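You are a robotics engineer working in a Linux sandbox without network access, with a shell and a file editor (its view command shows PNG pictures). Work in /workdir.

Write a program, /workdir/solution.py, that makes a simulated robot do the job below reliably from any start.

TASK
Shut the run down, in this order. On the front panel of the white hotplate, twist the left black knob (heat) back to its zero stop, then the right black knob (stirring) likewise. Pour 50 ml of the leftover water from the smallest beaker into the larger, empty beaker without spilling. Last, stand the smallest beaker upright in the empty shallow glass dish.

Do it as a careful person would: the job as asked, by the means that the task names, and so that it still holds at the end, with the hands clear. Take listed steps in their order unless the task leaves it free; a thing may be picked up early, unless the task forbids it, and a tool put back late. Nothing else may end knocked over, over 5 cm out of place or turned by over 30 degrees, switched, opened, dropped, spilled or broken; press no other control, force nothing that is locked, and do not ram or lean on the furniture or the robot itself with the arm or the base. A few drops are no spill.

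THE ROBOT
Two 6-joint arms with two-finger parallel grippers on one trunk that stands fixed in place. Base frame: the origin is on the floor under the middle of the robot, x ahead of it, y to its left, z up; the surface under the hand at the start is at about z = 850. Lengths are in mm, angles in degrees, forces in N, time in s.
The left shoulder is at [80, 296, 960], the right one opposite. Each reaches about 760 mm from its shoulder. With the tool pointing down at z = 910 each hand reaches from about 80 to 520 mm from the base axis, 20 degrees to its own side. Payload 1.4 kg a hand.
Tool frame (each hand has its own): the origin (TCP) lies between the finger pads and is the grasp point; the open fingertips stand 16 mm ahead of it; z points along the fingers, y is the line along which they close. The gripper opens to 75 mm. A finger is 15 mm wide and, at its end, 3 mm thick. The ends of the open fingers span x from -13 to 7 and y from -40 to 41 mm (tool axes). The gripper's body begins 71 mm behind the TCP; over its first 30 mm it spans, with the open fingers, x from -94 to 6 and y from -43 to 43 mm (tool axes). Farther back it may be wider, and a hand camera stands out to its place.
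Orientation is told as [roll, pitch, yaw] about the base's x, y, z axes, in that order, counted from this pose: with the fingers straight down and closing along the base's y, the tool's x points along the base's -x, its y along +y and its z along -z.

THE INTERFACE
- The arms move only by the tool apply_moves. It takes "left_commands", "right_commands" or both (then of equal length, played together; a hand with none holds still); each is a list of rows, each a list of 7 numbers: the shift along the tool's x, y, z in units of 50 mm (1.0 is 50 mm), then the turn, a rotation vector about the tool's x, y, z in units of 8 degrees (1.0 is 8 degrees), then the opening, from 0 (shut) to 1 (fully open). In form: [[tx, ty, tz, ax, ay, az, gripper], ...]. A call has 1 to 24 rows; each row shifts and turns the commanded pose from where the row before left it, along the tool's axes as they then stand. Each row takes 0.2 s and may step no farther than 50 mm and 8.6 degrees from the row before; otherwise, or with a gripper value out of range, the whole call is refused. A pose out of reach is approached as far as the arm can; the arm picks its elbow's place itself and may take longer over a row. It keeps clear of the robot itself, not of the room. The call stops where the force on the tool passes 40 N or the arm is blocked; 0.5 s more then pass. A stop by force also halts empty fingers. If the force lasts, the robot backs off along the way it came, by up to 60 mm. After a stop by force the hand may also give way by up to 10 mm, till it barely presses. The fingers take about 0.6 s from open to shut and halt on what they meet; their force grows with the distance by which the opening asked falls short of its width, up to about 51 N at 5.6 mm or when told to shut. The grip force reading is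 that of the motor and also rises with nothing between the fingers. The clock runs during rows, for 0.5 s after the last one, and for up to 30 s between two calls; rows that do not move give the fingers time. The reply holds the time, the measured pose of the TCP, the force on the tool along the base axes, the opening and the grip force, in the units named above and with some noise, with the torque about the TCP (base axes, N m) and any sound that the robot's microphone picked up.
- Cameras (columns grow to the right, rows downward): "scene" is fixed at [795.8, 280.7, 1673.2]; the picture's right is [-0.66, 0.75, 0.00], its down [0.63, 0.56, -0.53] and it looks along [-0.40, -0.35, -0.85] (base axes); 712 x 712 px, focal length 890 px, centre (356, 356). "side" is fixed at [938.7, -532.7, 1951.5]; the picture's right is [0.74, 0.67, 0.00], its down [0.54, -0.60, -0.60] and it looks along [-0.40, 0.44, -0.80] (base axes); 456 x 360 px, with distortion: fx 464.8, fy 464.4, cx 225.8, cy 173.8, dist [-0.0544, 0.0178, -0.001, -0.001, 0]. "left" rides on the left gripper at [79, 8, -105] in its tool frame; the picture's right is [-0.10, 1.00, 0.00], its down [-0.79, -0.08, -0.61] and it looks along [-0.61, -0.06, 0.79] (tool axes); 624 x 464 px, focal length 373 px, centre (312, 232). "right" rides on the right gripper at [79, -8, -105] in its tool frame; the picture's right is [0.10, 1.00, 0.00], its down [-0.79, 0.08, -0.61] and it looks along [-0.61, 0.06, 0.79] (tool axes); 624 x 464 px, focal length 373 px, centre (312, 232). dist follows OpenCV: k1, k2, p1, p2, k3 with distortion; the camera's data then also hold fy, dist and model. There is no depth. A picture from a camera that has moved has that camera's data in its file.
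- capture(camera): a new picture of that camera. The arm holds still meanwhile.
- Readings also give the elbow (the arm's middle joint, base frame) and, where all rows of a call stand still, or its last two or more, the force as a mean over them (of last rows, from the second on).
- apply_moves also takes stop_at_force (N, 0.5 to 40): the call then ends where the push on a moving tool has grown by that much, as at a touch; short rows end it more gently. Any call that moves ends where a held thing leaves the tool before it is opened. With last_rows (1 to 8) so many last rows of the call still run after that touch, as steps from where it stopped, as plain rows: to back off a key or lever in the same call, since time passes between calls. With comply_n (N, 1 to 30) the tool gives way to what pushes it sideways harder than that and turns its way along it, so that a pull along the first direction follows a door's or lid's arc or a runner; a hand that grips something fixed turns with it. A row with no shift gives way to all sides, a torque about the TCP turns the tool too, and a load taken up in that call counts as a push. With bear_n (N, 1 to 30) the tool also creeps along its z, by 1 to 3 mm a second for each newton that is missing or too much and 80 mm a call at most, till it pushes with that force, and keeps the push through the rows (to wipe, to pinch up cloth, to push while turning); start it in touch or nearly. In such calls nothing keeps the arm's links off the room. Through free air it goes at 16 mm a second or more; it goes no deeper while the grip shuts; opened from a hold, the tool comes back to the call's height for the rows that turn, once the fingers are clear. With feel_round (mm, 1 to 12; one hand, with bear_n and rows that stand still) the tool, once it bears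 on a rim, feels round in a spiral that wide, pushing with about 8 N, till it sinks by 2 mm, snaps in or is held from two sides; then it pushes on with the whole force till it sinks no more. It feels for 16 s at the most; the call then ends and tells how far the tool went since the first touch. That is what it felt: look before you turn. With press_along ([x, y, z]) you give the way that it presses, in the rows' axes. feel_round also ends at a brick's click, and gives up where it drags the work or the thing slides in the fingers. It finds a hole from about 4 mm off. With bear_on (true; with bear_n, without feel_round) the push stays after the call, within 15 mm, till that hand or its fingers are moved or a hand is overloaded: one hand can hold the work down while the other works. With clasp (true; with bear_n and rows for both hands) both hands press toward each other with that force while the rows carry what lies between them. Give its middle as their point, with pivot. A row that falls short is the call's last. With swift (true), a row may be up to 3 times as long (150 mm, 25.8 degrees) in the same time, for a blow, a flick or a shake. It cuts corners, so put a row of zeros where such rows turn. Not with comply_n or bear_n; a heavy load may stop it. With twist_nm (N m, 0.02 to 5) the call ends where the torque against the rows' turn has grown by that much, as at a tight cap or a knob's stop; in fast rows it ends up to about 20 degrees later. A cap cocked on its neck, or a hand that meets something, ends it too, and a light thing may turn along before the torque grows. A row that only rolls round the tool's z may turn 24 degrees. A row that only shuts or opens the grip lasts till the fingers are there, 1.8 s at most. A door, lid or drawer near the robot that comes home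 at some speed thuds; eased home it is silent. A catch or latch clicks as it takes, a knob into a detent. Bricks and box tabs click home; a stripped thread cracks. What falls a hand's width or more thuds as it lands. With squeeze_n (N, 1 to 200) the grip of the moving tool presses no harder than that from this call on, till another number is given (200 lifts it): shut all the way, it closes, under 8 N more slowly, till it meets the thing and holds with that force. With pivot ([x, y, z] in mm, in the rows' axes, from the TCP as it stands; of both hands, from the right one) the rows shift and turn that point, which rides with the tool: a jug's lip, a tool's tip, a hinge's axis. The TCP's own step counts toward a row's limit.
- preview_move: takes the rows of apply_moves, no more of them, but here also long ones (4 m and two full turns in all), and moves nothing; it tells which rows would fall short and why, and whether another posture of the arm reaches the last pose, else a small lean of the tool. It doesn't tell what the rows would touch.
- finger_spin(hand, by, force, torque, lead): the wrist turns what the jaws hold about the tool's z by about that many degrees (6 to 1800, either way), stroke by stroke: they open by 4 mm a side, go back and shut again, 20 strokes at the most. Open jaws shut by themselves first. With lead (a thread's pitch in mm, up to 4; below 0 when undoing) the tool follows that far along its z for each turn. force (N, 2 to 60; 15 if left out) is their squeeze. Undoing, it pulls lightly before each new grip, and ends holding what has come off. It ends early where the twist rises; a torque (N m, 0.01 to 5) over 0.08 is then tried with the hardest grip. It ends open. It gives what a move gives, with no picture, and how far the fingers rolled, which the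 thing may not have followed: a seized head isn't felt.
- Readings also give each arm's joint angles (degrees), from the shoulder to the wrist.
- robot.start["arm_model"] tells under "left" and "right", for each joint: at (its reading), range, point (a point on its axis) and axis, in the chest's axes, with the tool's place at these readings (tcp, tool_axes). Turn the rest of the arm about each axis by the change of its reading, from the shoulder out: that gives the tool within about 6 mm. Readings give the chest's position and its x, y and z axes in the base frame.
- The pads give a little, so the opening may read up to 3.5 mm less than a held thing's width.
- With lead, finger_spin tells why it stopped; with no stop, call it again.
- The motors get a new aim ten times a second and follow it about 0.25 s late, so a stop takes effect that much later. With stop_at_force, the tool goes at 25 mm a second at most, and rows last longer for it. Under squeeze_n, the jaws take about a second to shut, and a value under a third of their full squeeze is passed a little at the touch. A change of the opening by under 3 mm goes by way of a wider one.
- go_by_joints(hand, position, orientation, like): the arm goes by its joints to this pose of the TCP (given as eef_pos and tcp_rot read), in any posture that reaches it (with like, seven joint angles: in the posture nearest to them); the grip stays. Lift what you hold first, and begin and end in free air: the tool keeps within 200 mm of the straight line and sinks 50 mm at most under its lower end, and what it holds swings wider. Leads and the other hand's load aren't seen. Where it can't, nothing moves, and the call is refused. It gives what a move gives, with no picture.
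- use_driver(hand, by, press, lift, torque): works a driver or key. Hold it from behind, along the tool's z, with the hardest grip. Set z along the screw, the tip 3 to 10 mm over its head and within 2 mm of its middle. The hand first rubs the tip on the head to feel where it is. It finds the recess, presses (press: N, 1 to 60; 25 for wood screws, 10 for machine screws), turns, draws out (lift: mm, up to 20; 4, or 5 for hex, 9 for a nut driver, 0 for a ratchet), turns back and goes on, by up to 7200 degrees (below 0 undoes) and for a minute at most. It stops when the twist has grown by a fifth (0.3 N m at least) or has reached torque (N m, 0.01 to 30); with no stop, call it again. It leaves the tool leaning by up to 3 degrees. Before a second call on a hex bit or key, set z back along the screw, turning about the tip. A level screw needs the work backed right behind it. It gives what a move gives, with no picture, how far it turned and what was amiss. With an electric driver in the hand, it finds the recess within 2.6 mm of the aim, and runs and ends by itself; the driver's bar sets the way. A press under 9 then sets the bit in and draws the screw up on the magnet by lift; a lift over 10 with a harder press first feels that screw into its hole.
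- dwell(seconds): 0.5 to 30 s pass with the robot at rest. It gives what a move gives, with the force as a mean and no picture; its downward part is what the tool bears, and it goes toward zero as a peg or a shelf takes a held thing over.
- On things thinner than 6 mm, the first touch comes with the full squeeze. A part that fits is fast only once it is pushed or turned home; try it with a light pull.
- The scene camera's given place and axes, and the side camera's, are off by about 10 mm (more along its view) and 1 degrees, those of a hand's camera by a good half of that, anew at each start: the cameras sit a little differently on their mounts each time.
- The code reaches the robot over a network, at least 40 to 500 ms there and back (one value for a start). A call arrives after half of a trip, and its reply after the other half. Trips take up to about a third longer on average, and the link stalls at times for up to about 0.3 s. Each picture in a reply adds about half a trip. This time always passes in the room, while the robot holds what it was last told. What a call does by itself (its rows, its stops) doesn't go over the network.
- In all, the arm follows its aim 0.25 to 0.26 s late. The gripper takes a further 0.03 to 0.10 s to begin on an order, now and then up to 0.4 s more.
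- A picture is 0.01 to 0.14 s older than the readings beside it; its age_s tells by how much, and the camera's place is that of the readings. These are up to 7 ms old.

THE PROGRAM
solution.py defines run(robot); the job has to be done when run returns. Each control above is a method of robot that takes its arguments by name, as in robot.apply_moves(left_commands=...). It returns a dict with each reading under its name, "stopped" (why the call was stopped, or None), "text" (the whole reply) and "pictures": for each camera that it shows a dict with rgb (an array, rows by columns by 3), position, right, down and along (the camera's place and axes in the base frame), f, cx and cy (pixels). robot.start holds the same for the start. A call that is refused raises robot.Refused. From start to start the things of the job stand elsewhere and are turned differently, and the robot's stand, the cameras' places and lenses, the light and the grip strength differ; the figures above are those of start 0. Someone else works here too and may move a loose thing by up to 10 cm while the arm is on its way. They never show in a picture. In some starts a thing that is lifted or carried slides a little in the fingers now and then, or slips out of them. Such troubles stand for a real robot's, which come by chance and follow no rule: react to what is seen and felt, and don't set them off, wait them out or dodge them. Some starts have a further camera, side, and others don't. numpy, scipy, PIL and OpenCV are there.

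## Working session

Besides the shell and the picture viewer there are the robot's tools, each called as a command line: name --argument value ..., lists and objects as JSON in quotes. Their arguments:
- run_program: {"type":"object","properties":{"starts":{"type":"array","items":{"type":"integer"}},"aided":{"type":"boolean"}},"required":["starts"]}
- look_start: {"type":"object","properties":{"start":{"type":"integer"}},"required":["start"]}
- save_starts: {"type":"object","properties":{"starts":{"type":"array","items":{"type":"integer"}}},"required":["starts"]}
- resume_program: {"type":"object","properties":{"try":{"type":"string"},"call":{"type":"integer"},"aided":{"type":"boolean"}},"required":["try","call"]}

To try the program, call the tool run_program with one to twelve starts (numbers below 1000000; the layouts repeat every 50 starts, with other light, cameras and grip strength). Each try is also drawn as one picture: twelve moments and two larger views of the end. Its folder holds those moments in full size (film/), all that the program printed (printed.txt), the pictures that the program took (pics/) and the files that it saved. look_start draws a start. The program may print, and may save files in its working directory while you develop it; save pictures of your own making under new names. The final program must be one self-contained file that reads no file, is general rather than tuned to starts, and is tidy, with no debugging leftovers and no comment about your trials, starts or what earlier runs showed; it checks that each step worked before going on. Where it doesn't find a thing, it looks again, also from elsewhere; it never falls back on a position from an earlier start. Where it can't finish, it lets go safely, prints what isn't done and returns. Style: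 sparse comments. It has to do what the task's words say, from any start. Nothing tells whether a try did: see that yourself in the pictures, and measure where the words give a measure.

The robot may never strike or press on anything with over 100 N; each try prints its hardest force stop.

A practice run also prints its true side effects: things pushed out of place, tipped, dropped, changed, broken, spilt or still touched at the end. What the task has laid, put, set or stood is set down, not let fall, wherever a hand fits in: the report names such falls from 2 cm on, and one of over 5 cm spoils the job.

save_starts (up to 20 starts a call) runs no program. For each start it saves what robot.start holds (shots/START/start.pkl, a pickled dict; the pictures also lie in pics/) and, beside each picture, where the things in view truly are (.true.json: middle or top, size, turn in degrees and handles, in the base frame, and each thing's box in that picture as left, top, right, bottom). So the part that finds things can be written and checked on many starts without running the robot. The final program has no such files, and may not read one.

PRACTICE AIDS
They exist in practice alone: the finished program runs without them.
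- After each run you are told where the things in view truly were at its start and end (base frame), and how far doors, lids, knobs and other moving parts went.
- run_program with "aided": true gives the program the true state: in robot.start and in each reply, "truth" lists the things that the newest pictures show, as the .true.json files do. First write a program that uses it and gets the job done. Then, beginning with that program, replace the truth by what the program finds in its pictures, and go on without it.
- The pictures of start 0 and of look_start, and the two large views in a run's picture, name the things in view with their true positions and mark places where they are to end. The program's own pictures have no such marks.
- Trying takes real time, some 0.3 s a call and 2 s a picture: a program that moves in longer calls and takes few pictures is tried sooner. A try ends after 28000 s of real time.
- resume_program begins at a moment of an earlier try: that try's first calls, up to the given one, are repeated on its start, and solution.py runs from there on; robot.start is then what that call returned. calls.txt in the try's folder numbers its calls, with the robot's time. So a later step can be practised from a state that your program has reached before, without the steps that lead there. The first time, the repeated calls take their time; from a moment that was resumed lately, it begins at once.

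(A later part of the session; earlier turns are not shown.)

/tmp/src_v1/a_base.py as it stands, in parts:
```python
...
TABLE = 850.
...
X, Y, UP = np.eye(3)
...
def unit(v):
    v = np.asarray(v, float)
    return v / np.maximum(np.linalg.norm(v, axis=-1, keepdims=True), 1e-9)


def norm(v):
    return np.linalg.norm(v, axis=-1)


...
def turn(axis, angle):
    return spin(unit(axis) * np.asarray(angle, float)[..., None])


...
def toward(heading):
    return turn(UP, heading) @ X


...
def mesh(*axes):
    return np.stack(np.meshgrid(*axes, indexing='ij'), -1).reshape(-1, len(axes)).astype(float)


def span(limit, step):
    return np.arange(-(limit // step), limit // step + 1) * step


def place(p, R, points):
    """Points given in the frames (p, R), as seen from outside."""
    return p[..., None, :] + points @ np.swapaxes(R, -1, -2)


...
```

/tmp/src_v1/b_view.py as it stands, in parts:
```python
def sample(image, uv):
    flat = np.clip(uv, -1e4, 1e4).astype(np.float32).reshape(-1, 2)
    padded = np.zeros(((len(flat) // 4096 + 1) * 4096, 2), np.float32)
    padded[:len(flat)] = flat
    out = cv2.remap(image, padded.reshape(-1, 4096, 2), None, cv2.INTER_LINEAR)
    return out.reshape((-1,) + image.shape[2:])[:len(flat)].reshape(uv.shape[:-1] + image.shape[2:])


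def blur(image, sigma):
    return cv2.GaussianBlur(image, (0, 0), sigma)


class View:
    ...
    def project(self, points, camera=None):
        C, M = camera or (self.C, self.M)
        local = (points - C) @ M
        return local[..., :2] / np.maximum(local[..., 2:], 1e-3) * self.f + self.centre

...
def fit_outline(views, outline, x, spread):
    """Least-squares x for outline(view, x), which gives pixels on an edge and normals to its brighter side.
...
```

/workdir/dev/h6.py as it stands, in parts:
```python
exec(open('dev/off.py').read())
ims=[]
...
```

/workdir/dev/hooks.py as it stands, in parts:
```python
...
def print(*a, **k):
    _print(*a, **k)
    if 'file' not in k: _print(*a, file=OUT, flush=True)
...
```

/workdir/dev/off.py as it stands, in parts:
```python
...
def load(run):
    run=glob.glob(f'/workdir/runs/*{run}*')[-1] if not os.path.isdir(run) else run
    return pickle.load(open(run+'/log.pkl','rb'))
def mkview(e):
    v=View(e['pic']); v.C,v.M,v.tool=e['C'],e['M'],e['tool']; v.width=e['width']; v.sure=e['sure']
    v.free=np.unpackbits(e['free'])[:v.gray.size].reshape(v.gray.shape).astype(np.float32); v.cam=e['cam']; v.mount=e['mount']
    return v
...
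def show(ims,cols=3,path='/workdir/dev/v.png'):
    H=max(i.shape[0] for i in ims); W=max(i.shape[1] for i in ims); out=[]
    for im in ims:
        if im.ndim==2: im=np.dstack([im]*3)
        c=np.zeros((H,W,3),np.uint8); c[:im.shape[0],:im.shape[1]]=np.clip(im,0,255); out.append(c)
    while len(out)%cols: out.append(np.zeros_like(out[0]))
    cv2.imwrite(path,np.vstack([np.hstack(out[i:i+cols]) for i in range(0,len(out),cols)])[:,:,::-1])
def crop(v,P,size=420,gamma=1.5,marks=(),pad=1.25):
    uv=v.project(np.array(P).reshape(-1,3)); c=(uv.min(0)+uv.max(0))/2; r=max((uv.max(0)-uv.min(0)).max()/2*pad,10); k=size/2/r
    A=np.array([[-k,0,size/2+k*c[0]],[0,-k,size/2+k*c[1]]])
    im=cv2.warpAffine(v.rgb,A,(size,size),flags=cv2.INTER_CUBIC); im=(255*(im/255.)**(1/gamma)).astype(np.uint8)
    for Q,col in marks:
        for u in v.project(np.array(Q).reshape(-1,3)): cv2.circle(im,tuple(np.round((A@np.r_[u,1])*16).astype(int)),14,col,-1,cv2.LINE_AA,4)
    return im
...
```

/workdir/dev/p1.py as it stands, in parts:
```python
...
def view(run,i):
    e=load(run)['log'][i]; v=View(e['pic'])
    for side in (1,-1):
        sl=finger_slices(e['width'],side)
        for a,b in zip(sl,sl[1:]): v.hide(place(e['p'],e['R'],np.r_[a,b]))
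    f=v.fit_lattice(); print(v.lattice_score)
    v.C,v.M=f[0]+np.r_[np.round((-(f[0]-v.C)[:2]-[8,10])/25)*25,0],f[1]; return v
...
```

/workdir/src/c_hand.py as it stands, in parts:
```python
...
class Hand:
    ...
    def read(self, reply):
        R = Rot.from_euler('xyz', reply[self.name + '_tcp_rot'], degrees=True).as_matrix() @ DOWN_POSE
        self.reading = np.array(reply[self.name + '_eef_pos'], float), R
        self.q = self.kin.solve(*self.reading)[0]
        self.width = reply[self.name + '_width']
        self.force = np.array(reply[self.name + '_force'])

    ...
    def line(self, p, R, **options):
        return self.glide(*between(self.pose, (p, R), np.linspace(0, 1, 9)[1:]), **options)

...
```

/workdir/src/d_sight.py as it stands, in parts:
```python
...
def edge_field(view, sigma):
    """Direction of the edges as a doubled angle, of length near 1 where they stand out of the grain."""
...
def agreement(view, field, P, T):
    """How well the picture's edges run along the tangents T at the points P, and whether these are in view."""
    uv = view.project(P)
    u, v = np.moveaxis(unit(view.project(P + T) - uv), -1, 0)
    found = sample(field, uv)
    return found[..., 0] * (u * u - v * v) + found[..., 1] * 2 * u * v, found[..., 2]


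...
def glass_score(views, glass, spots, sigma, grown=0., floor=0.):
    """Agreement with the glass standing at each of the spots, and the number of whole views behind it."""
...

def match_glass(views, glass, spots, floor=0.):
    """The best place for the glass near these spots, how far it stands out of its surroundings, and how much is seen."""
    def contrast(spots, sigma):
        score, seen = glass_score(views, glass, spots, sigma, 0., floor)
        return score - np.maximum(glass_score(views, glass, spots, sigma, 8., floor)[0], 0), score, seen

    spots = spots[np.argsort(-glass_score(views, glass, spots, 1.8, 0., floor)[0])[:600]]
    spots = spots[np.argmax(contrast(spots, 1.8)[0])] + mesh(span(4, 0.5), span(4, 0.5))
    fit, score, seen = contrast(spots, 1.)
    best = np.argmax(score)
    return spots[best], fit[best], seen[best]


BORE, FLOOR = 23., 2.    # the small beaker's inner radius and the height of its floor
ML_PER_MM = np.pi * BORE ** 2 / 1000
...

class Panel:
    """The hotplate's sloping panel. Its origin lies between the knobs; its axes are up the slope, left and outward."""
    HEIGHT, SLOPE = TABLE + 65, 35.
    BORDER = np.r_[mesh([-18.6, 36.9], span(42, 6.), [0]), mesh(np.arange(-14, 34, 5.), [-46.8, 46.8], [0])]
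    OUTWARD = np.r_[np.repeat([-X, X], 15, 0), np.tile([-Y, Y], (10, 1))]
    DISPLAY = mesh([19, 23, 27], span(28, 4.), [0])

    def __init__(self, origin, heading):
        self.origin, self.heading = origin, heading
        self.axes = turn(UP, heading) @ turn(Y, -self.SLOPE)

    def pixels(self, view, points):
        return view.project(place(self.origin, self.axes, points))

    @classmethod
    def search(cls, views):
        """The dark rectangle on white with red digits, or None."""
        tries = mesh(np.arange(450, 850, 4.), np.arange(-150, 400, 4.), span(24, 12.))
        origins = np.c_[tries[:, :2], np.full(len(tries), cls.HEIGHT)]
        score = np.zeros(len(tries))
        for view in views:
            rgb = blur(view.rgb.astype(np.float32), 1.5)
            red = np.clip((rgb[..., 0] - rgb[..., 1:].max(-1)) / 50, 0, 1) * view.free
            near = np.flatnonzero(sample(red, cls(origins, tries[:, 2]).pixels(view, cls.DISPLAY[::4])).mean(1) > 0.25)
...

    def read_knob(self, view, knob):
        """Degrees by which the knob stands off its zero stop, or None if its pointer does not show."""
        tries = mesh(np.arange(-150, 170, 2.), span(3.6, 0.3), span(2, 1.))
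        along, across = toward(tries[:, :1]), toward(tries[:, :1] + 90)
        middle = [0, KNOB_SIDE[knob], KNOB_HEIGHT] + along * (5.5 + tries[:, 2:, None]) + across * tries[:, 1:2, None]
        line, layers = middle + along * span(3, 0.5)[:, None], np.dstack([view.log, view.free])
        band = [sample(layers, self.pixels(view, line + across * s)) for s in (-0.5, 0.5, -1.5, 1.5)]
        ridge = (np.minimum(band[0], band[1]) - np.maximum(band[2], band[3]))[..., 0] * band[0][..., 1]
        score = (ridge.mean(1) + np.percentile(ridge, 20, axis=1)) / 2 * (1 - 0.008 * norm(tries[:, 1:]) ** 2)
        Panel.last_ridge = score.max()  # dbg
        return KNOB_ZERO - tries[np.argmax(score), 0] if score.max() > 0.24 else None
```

View /workdir/dev/v.png

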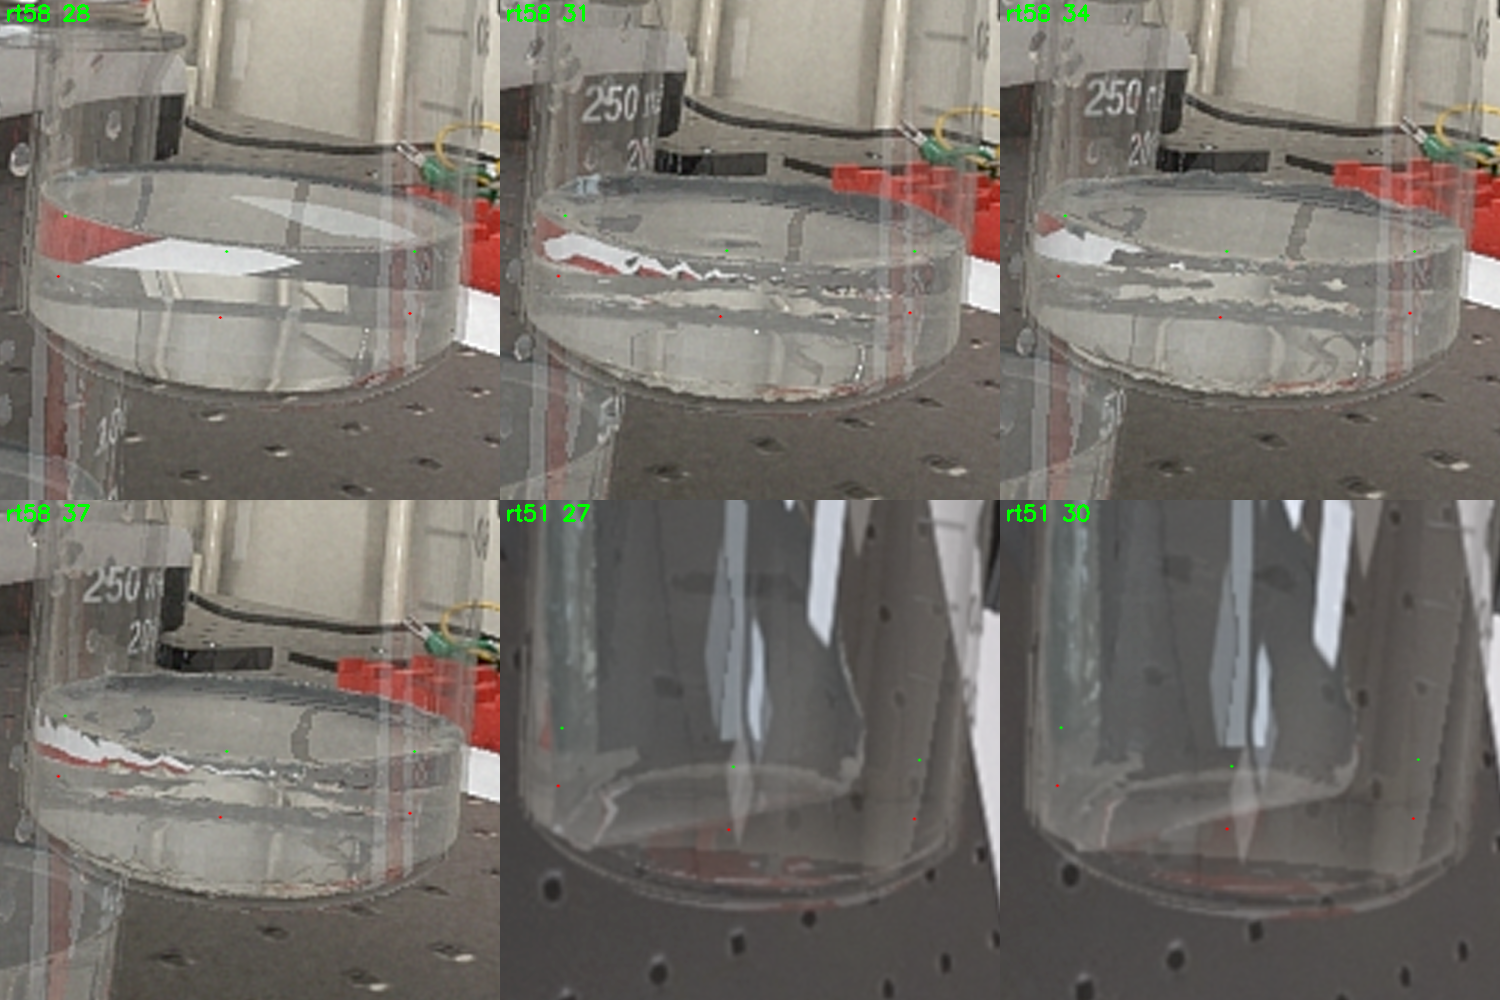

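```bash
cd /workdir && cp -r src /tmp/src_011 && python - <<'E'
import re
p='src/d_sight.py'; s=open(p).read()
old=s[s.index("def match_glass"):s.index("BORE, FLOOR")]
new='''def match_glass(views, glass, spots, floor=0., least=0.):
    """The best place for the glass near these spots, how far it stands out of its surroundings, and how much is seen."""
    def scores(spots, sigma, grown=0.):
        score, seen = glass_score(views, glass, spots, sigma, grown, floor)
        return np.where(seen >= least, score, -0.1), seen

    def contrast(spots, sigma):
        score, seen = scores(spots, sigma)
        return score - np.maximum(scores(spots, sigma, 8.)[0], 0), score, seen

    spots = spots[np.argsort(-scores(spots, 1.8)[0])[:600]]
    spots = spots[np.argmax(contrast(spots, 1.8)[0])] + mesh(span(4, 0.5), span(4, 0.5))
    fit, score, seen = contrast(spots, 1.)
    best = np.argmax(score)
    return spots[best], fit[best], seen[best]


'''
s=s.replace(old,new)
old=s[s.index("    @classmethod\n    def search"):s.index("    def read_knob")]
new='''    def likeness(self, view):
        """How well the picture shows a dark rectangle on white here, with red digits in it."""
        rgb = blur(view.rgb.astype(np.float32), 1.5)
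        red = np.clip((rgb[..., 0] - rgb[..., 1:].max(-1)) / 50, 0, 1) * view.free
        near = sample(red, self.pixels(view, self.DISPLAY[::4])).mean(1) > 0.15
        panels, layers = Panel(self.origin[near], self.heading[near]), np.dstack([view.log, view.free, red])
        score = np.zeros(len(near))
        for width in (1, 3):
            inner, outer = (sample(layers, panels.pixels(view, self.BORDER + s * self.OUTWARD)) for s in (-width, width))
            step = np.clip((outer[..., 0] - inner[..., 0]) / 0.5, -1, 1) - inner[..., 2] - outer[..., 2]
            score[near] += (step * inner[..., 1] * outer[..., 1]).mean(1) / 2
        return np.maximum(score, 0)

    @classmethod
    def search(cls, views, *ranges):
        """The panel within these ranges of x, y, z and heading, or None."""
        tries = mesh(*ranges)
        score = sum(cls(tries[:, :3], tries[:, 3]).likeness(view) for view in views)
        best = tries[np.argmax(score)]

        def moved(x):
            return cls(best[:3] + x[:3], best[3] + x[3])

        def outline(view, x):
            uv = moved(x).pixels(view, cls.BORDER)
            along = unit(moved(x).pixels(view, cls.BORDER + np.cross(UP, cls.OUTWARD)) - uv)
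            return uv, along[:, ::-1] * [-1, 1]

        x, share = fit_outline(views, outline, np.zeros(4), [3, 3, 1, 1.5])
        Panel.last_score, Panel.last_share = score.max(), share  # dbg
        return moved(x) if score.max() > 0.3 and share * len(views) > 0.35 else None

    @classmethod
    def anywhere(cls, views):
        return cls.search(views, np.arange(450, 850, 4.), np.arange(-150, 400, 4.), [cls.HEIGHT], span(24, 12.))

    def nearby(self, view):
        return self.search([view], *(middle + span(12, 1.5) for middle in self.origin), [self.heading])

'''
s=s.replace(old,new)
open(p,'w').write(s)
E
cat > dev/p4.py <<'E'
exec(open('dev/off.py').read())
ims=[]
for spec in sys.argv[1:]:
    run,_,idx=spec.partition(':'); L=load(run)['log']
    views=[mkview(e) for e in L[4:8]]; t=time.time()
    A=Panel.anywhere(views); print(run,A.origin,round(A.heading,1),Panel.last_score,Panel.last_share,time.time()-t)
    for i in (map(int,idx.split(',')) if idx else range(8,17)):
        if i>=len(L) or 'C' not in L[i]: continue
        v=mkview(L[i]); t=time.time(); B=A.nearby(v)
        ang=np.degrees(np.arccos(unit(v.C-A.origin)@A.axes[:,2]))
        print(' ',i,v.sure,f'dist {norm(v.C-A.origin):.0f} ang {ang:.0f}',None if B is None else (B.origin-A.origin,round(B.heading-A.heading,1)),f'score {Panel.last_score:.2f} share {Panel.last_share:.2f} t {time.time()-t:.2f}')
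        if idx:
            B=B or A; K=[(place(B.origin,B.axes,toward(np.arange(0,360,20.))*9+[0,y,19]),(0,255,255)) for y in (23,-23)]
            ims.append(crop(v,place(A.origin,A.axes,A.BORDER),size=480,gamma=1.3,marks=[(place(B.origin,B.axes,B.BORDER),(0,255,0))]+K,pad=1.3)); cv2.putText(ims[-1],f'{run[-2:]} {i}',(5,20),0,.7,(0,255,0),2)
if ims: show(ims,3)
E
python dev/p4.py 011_start77:11,13,14,15,16 011_start83:9,11,13,14; python dev/p4.py 011_start51 011_start53 011_start58 011_start85
```

```text
011_start77 [733.6 221.4 914.1] 0.2 1.575412094593048 0.73 4.6433961391448975
  11 True dist 157 ang 53 (array([-0.5, -1.8, -0.2]), np.float64(-0.4)) score 0.60 share 0.94 t 0.14
  13 True dist 146 ang 45 (array([11.9, -2.8, -7.8]), np.float64(-0.1)) score 0.31 share 0.36 t 0.15
  14 True dist 133 ang 50 (array([11.8, -4.9, -7.2]), np.float64(0.4)) score 0.34 share 0.40 t 0.21
  15 False dist 172 ang 59 (array([ 0.1,  0.4, -2.2]), np.float64(0.3)) score 0.37 share 0.78 t 0.12
  16 True dist 185 ang 27 (array([-1.1, -0. ,  1.1]), np.float64(-0.5)) score 0.43 share 0.66 t 0.13
011_start83 [721.5 166.6 913.7] -0.3 1.1605748236179352 0.615 3.8493409156799316
  9 True dist 172 ang 55 (array([ 8.5, -7.4, -4.3]), np.float64(0.5)) score 0.37 share 0.54 t 0.13
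  11 False dist 152 ang 53 (array([-1.6,  4.2,  3.4]), np.float64(1.3)) score 0.56 share 0.72 t 0.11
  13 True dist 157 ang 49 (array([-2.7, -0.5,  0.5]), np.float64(0.3)) score 0.65 share 0.92 t 0.12
  14 False dist 144 ang 55 (array([-2.9, -0.5, -0.5]), np.float64(0.4)) score 0.60 share 0.84 t 0.09
011_start51 [720.5 119.5 918.7] -0.4 1.3403455317020416 0.485 1.6056339740753174
  8 True dist 575 ang 36 (array([-14.7,  -1.3,  -3.9]), np.float64(0.6)) score 0.81 share 1.00 t 0.08
  9 True dist 178 ang 53 (array([  5. , -11.9,  -9.9]), np.float64(1.0)) score 0.66 share 0.64 t 0.11
  10 True dist 174 ang 60 (array([  2.6, -12.5,  -7.9]), np.float64(1.1)) score 0.49 share 0.58 t 0.09
  11 True dist 164 ang 53 (array([-14.3,  -3. ,  -4.6]), np.float64(0.0)) score 0.71 share 0.94 t 0.10
  12 True dist 164 ang 53 (array([-14.4,  -2.8,  -4.4]), np.float64(-0.0)) score 0.72 share 0.94 t 0.10
  13 True dist 145 ang 49 (array([-12.8,  -1.9,  -5.6]), np.float64(0.4)) score 0.39 share 0.54 t 0.11
  14 True dist 132 ang 55 (array([-0.4, -6.3, -7.5]), np.float64(1.7)) score 0.47 share 0.44 t 0.13
  15 False dist 174 ang 62 (array([-14.2,  -3.4,  -5.5]), np.float64(0.4)) score 0.49 share 0.84 t 0.09
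  16 True dist 680 ang 49 (array([-8. ,  1.9, -7. ]), np.float64(0.5)) score 0.64 share 0.82 t 0.08
011_start53 [628.5 163.1 913.9] 0.1 1.4025899767875671 0.7 3.39143443107605
  8 True dist 472 ang 29 (array([-1.2, -0.2,  0.5]), np.float64(-0.2)) score 0.54 share 1.00 t 0.13
  9 True dist 187 ang 38 (array([-1.1,  0.3,  0.4]), np.float64(-0.3)) score 0.44 share 0.90 t 0.13
  10 True dist 179 ang 42 (array([-1.1,  0.4,  0.4]), np.float64(-0.1)) score 0.43 share 0.74 t 0.12
  11 True dist 165 ang 30 (array([-1.8, -1.2,  1.1]), np.float64(-0.5)) score 0.52 share 0.92 t 0.13
  12 True dist 165 ang 30 (array([-1.6, -0.6,  1.4]), np.float64(-0.3)) score 0.54 share 0.92 t 0.13
  13 True dist 168 ang 29 (array([-0.1, -0.9, -1.4]), np.float64(-0.1)) score 0.46 share 0.84 t 0.13
  14 True dist 156 ang 31 (array([-0.6,  0.3,  0.1]), np.float64(-0.3)) score 0.48 share 0.84 t 0.13
  15 True dist 184 ang 39 (array([-1.2, -0.7,  1. ]), np.float64(-0.2)) score 0.52 share 0.90 t 0.13
  16 True dist 650 ang 52 (array([ 0.7,  0.6, -0.8]), np.float64(0.2)) score 0.73 share 0.92 t 0.12
011_start58 [715.  214.2 913.8] -0.1 2.0444144159555435 0.62 1.4394111633300781
  8 True dist 544 ang 33 (array([-2.1, -0.1,  0.7]), np.float64(-0.0)) score 0.84 share 1.00 t 0.12
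  9 True dist 182 ang 50 (array([-1.2, -0.1, -0.5]), np.float64(-0.0)) score 0.77 share 0.90 t 0.12
  10 True dist 173 ang 55 (array([-1.2, -0.2, -0.2]), np.float64(-0.1)) score 0.63 share 0.82 t 0.11
  11 True dist 159 ang 44 (array([-2.1, -2. ,  1.2]), np.float64(-0.4)) score 0.83 share 0.94 t 0.10
  12 True dist 159 ang 44 (array([-2. , -1.4,  0.9]), np.float64(-0.5)) score 0.77 share 0.96 t 0.10
  13 True dist 153 ang 39 (array([ 10.2, -11.1,  -5.1]), np.float64(0.7)) score 0.47 share 0.46 t 0.13
  14 True dist 139 ang 44 (array([ 15. , -17.7,  -6.1]), np.float64(0.6)) score 0.47 share 0.46 t 0.14
  15 True dist 179 ang 52 (array([-0.9, -2.4,  0.9]), np.float64(-0.4)) score 0.72 share 0.82 t 0.11
  16 True dist 740 ang 53 (array([-3.2, -3.1,  1.2]), np.float64(-0.3)) score 0.64 share 0.70 t 0.12
011_start85 [725.9 163.5 913.8] -0.2 1.0239312713965774 0.71 3.3182666301727295
  8 True dist 553 ang 33 (array([-2.2, -0. ,  0.7]), np.float64(0.3)) score 0.48 share 1.00 t 0.10
  9 True dist 178 ang 50 (array([-0.3, -1.1, -2.2]), np.float64(0.4)) score 0.31 share 0.84 t 0.13
  10 True dist 172 ang 54 None score 0.25 share 0.80 t 0.11
  11 True dist 157 ang 45 (array([-1.7, -0.8, -0.3]), np.float64(-0.6)) score 0.54 share 1.00 t 0.12
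  12 True dist 157 ang 45 (array([-1.4, -0.6, -0.2]), np.float64(-0.5)) score 0.51 share 1.00 t 0.10
  13 True dist 152 ang 38 None score 0.22 share 0.50 t 0.11
  14 True dist 139 ang 43 None score 0.17 share 0.48 t 0.11
  15 True dist 175 ang 50 (array([-1.8, -2.7,  1.1]), np.float64(-0.1)) score 0.44 share 0.86 t 0.08
  16 True dist 708 ang 50 (array([ 2.1,  1.4, -1.4]), np.float64(-0.0)) score 0.48 share 0.70 t 0.09
```

View /workdir/dev/v.png

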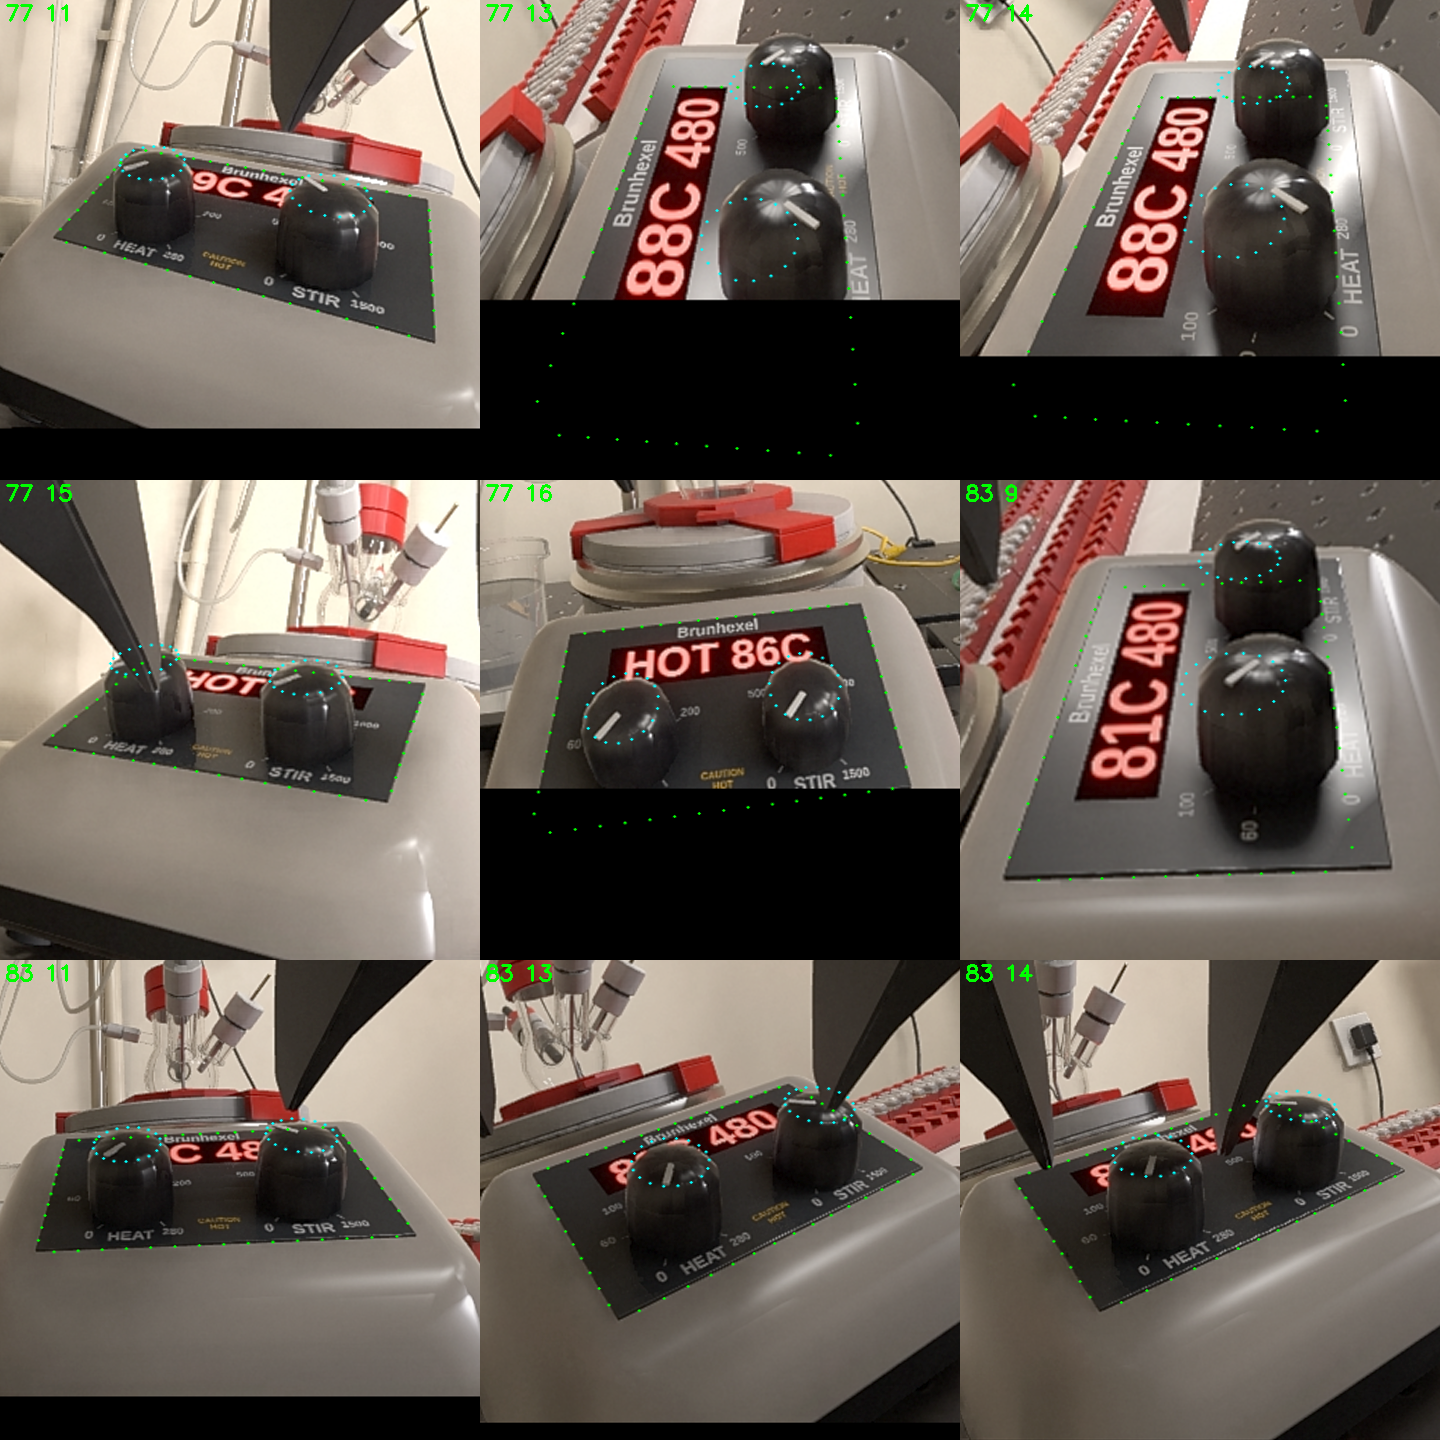

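```bash
cd /workdir && cat > dev/p5.py <<'E'
exec(open('dev/off.py').read())
ims=[]
for run,i in (('011_start53',13),('011_start58',9)):
    L=load(run)['log']; A=Panel.anywhere([mkview(e) for e in L[4:8]]); v=mkview(L[i]); B=A.nearby(v)
    k=7; xs=np.arange(42,-24,-1/k); ys=np.arange(52,-52,-1/k)
    im=sample(v.rgb.astype(np.float32),B.pixels(v,mesh(xs,ys,[0]))).reshape(len(xs),len(ys),3); im=(255*(im/255)**(1/1.5)).astype(np.uint8).copy()
    for x in range(-20,41,10): cv2.line(im,(0,int((42-x)*k)),(im.shape[1],int((42-x)*k)),(0,255,0),1); cv2.putText(im,str(x),(2,int((42-x)*k)-2),0,.4,(0,255,0),1)
    for y in range(-50,51,10): cv2.line(im,(int((52-y)*k),0),(int((52-y)*k),im.shape[0]),(0,255,0),1); cv2.putText(im,str(y),(int((52-y)*k)+2,10),0,.4,(0,255,0),1)
    ims.append(im)
for run,i in (('011_start83',11),('011_start77',11)):
    L=load(run)['log']; A=Panel.anywhere([mkview(e) for e in L[4:8]]); v=mkview(L[i]); B=A.nearby(v)
    marks=[(place(B.origin,B.axes,toward(np.arange(0,360,10.))*r+[0,y,z]),c) for y in (23,-23) for r,z,c in((11.3,1,(0,255,0)),(11,13,(0,255,255)),(8,19,(255,255,0)))]
    im=crop(v,place(B.origin,B.axes,mesh([-12,12],[-36,36],[0,19])),size=728,gamma=1.8,marks=marks,pad=1.1); ims.append(im[130:592])
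show(ims,2)
E
python dev/p5.py
```

```text
(no output)
```

View /workdir/dev/v.png

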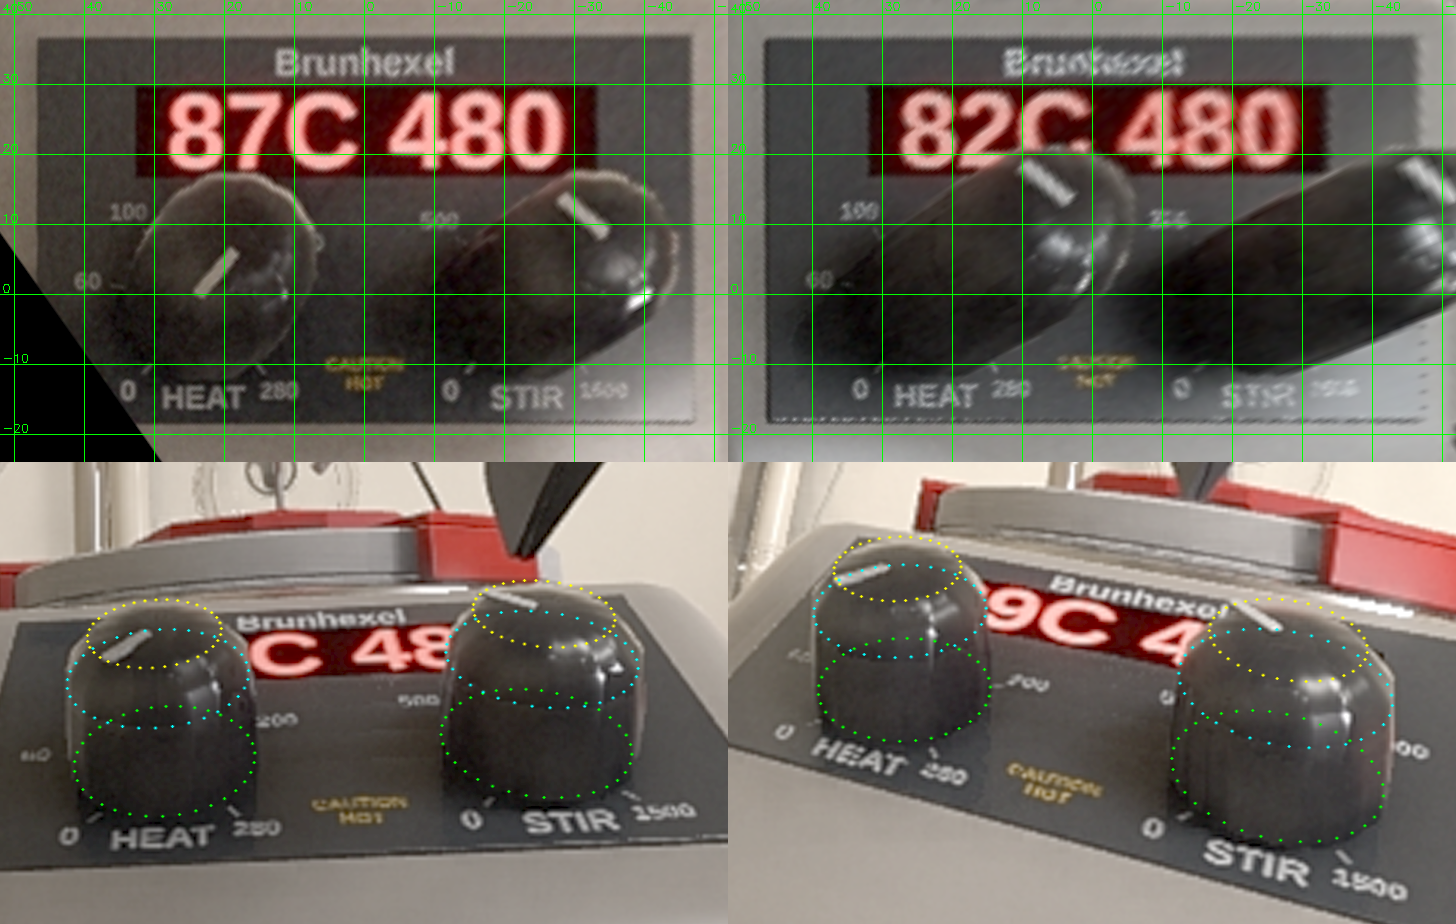

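```bash
cd /workdir && python - <<'E'
p='src/d_sight.py'; s=open(p).read()
old=s[s.index("class Panel:"):s.index("    def read_knob")]
new='''def rectangle(low, high, half):
    """Points round a rectangle on the panel, and the way outward at each."""
    long, short = mesh([low, high], np.linspace(2 - half, half - 2, 12), [0]), mesh(np.arange(low + 2, high, 3.), [-half, half], [0])
    return np.r_[long, short], np.r_[np.repeat([-X, X], 12, 0), np.sign(short) * Y]


class Panel:
    """The hotplate's sloping panel. Its origin lies between the knobs; its axes are up the slope, left and outward."""
    HEIGHT, SLOPE = TABLE + 65, 35.
    BORDER, WINDOW = rectangle(-18.6, 36.9, 46.8), rectangle(17., 29.8, 32.9)

    def __init__(self, origin, heading):
        self.origin, self.heading = origin, heading
        self.axes = turn(UP, heading) @ turn(Y, -self.SLOPE)

    def pixels(self, view, points):
        return view.project(place(self.origin, self.axes, points))

    def likeness(self, view, sigma):
        """For many panels at once, how well the picture shows their border and their red display window."""
        rgb = blur(view.rgb.astype(np.float32), sigma / 1.5)
        red = np.clip(5 * (rgb[..., 0] - rgb[..., 1:].max(-1)) / (rgb[..., 0] + 30) - 0.4, 0, 1)
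        near = sample(red, self.pixels(view, mesh([23], span(24, 12.), [0]))).mean(1) > 0.3
        panels, score = Panel(self.origin[near], self.heading[near]), np.zeros(len(near))
        for points, out in (self.BORDER, self.WINDOW):
            along = np.cross(UP, out) @ np.swapaxes(panels.axes, -1, -2)
            score[near] += agreement(view, edge_field(view, sigma), place(panels.origin, panels.axes, points), along)[0].mean(1)
        inner, outer = (sample(red * view.free, panels.pixels(view, points + s * sigma * out)) for s in (-1, 1))
        score[near] += (inner - outer).mean(1)
        return np.maximum(score, 0) / 3

    def search(self, views, *stages):
        """The panel near this one, or None. Each stage gives a blur and the changes of x, y, z and heading to try."""
        best = np.r_[self.origin, self.heading]
        for sigma, *changes in stages:
            tries = best + mesh(*changes)
            score = sum(Panel(tries[:, :3], tries[:, 3]).likeness(view, sigma) for view in views)
            best = tries[np.argmax(score)]
        Panel.last_score = score.max()  # dbg
        return Panel(best[:3], best[3]) if score.max() > 0.3 else None

    @classmethod
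    def anywhere(cls, views):
        return cls(np.array([650, 130, cls.HEIGHT]), 0.).search(
            views, (2., span(200, 4.), span(270, 4.), [0], span(24, 12.)), (1., span(6, 1.), span(4, 1.), [0], span(8, 1.)))

    def nearby(self, view):
        return self.search([view], (2., *[span(12, 1.5)] * 3, [0]), (1., *[span(2, 0.5)] * 3, span(2, 0.5)))

'''
s=s.replace(old,new)
open(p,'w').write(s)
E
sed -i 's/,Panel.last_share,/,/; s/ share {Panel.last_share:.2f}//; s/A.BORDER/A.BORDER[0]/; s/B.axes,B.BORDER)/B.axes,np.r_[B.BORDER[0],B.WINDOW[0]])/' dev/p4.py
python dev/p4.py 011_start77:11,13,14,15,16 011_start83:9,11,13,14; python dev/p4.py 011_start51 011_start53 011_start58 011_start85 006_start12 006_start17 006_start33 006_start4
```

```text
011_start77 [736. 222. 915.] -1.0 1.5762065594768229 1.2103855609893799
  11 True dist 160 ang 53 (array([-11. ,  -1.5,  -1. ]), np.float64(2.0)) score 0.51 t 0.21
  13 True dist 146 ang 45 (array([ 2., -8., -5.]), np.float64(1.5)) score 0.67 t 0.25
  14 True dist 133 ang 49 (array([-2.5, -0.5, -2. ]), np.float64(1.5)) score 0.81 t 0.21
  15 False dist 174 ang 60 (array([-12.5,  -2. ,  -3.5]), np.float64(2.0)) score 0.51 t 0.18
  16 True dist 187 ang 28 (array([-4.5,  0. ,  1. ]), np.float64(-1.0)) score 0.77 t 0.21
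011_start83 [721. 167. 915.] -1.0 1.3014512566066998 1.0759203433990479
  9 True dist 170 ang 54 (array([-1. ,  0.5,  0. ]), np.float64(1.5)) score 0.87 t 0.26
  11 False dist 151 ang 53 (array([0.5, 5. , 3. ]), np.float64(2.0)) score 0.50 t 0.23
  13 True dist 156 ang 50 (array([-1.5, -1.5, -0.5]), np.float64(1.5)) score 0.62 t 0.24
  14 False dist 144 ang 55 (array([-0.5, -1.5, -1.5]), np.float64(2.0)) score 0.48 t 0.19
011_start51 [724. 120. 915.] 4.0 1.1580619383023758 0.9942305088043213
  8 True dist 580 ang 37 (array([-10. ,  -3.5,  -2. ]), np.float64(-2.0)) score 0.57 t 0.28
  9 True dist 181 ang 54 (array([-14.,  -4.,  -2.]), np.float64(-2.0)) score 0.64 t 0.27
  10 True dist 176 ang 61 (array([-14. ,  -5. ,  -2.5]), np.float64(-2.0)) score 0.60 t 0.27
  11 True dist 168 ang 51 (array([-14. ,  -3.5,  -0.5]), np.float64(-2.0)) score 0.51 t 0.24
  12 True dist 168 ang 51 (array([-14. ,  -3.5,  -0.5]), np.float64(-2.0)) score 0.52 t 0.25
  13 True dist 149 ang 50 (array([-11.5, -12. ,  -3.5]), np.float64(0.0)) score 0.53 t 0.28
  14 True dist 135 ang 55 (array([-14. ,  -8. ,  -2.5]), np.float64(-2.0)) score 0.55 t 0.28
  15 False dist 177 ang 59 (array([-14. ,  -2.5,  -1. ]), np.float64(-2.0)) score 0.51 t 0.23
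  16 True dist 684 ang 47 (array([ 0. , 10. , -5.5]), np.float64(-2.0)) score 0.47 t 0.28
011_start53 [628. 163. 915.] 0.0 1.4154612868789709 1.5212855339050293
  8 True dist 471 ang 30 (array([-2. , -0.5,  1. ]), np.float64(1.5)) score 0.57 t 0.27
  9 True dist 186 ang 38 (array([-1.5,  0.5,  0. ]), np.float64(0.5)) score 0.80 t 0.29
  10 True dist 179 ang 42 (array([-3. ,  2. ,  0.5]), np.float64(0.5)) score 0.67 t 0.26
  11 True dist 164 ang 30 (array([-3., -1.,  1.]), np.float64(-1.5)) score 0.76 t 0.28
  12 True dist 164 ang 30 (array([-2. , -0.5,  1. ]), np.float64(-0.5)) score 0.75 t 0.27
  13 True dist 167 ang 29 (array([-1. , -0.5, -1.5]), np.float64(0.5)) score 0.78 t 0.27
  14 True dist 155 ang 32 (array([-0.5,  0.5, -0.5]), np.float64(-0.5)) score 0.69 t 0.30
  15 True dist 183 ang 40 (array([-1.5, -0.5,  0.5]), np.float64(-1.0)) score 0.78 t 0.26
  16 True dist 649 ang 52 (array([-11. , -11. ,   4.5]), np.float64(-2.0)) score 0.55 t 0.28
011_start58 [714. 214. 915.] -1.0 1.277355117555127 1.3498260974884033
  8 True dist 543 ang 33 (array([ 5. ,  0. , -1.5]), np.float64(1.0)) score 0.51 t 0.27
  9 True dist 181 ang 50 (array([-1.,  0., -1.]), np.float64(2.0)) score 0.78 t 0.26
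  10 True dist 173 ang 55 (array([-0.5,  0. , -1. ]), np.float64(1.5)) score 0.68 t 0.27
  11 True dist 158 ang 45 (array([-2. , -2. ,  0.5]), np.float64(0.5)) score 0.69 t 0.28
  12 True dist 158 ang 44 (array([-0.5, -1. ,  0. ]), np.float64(1.0)) score 0.69 t 0.26
  13 True dist 152 ang 39 (array([ 1.5, -1. , -2.5]), np.float64(1.0)) score 0.78 t 0.30
  14 True dist 138 ang 44 (array([ 0.5, -1. , -2.5]), np.float64(1.5)) score 0.75 t 0.25
  15 True dist 177 ang 53 (array([-0.5, -1.5,  0. ]), np.float64(0.5)) score 0.63 t 0.25
  16 True dist 739 ang 53 (array([-7.5, -5.5,  2. ]), np.float64(-2.0)) score 0.41 t 0.29
011_start85 [725. 163. 915.] 0.0 1.4005984919870755 1.1607534885406494
  8 True dist 552 ang 34 (array([-6.5,  1. ,  2. ]), np.float64(0.0)) score 0.58 t 0.27
  9 True dist 177 ang 50 (array([-1. ,  0. , -2.5]), np.float64(0.5)) score 0.83 t 0.26
  10 True dist 171 ang 54 (array([-1.5,  0.5, -1. ]), np.float64(0.5)) score 0.75 t 0.27
  11 True dist 156 ang 45 (array([-0.5, -0.5, -1. ]), np.float64(-0.5)) score 0.65 t 0.26
  12 True dist 156 ang 45 (array([-0.5,  0. , -1. ]), np.float64(-1.5)) score 0.65 t 0.26
  13 True dist 151 ang 38 (array([ 6. , -5.5, -4. ]), np.float64(-1.0)) score 0.58 t 0.28
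  14 True dist 139 ang 44 (array([-1.,  0., -2.]), np.float64(1.0)) score 0.66 t 0.28
  15 True dist 173 ang 50 (array([ 1. , -1.5,  0. ]), np.float64(0.5)) score 0.65 t 0.27
  16 True dist 707 ang 50 (array([-4.5, -2. , -1.5]), np.float64(-1.5)) score 0.41 t 0.28Traceback (most recent call last):
  File "/workdir/dev/p4.py", line 5, in <module>
    views=[mkview(e) for e in L[4:8]]; t=time.time()
           ~~~~~~^^^
  File "<string>", line 8, in mkview
KeyError: 'C'
```

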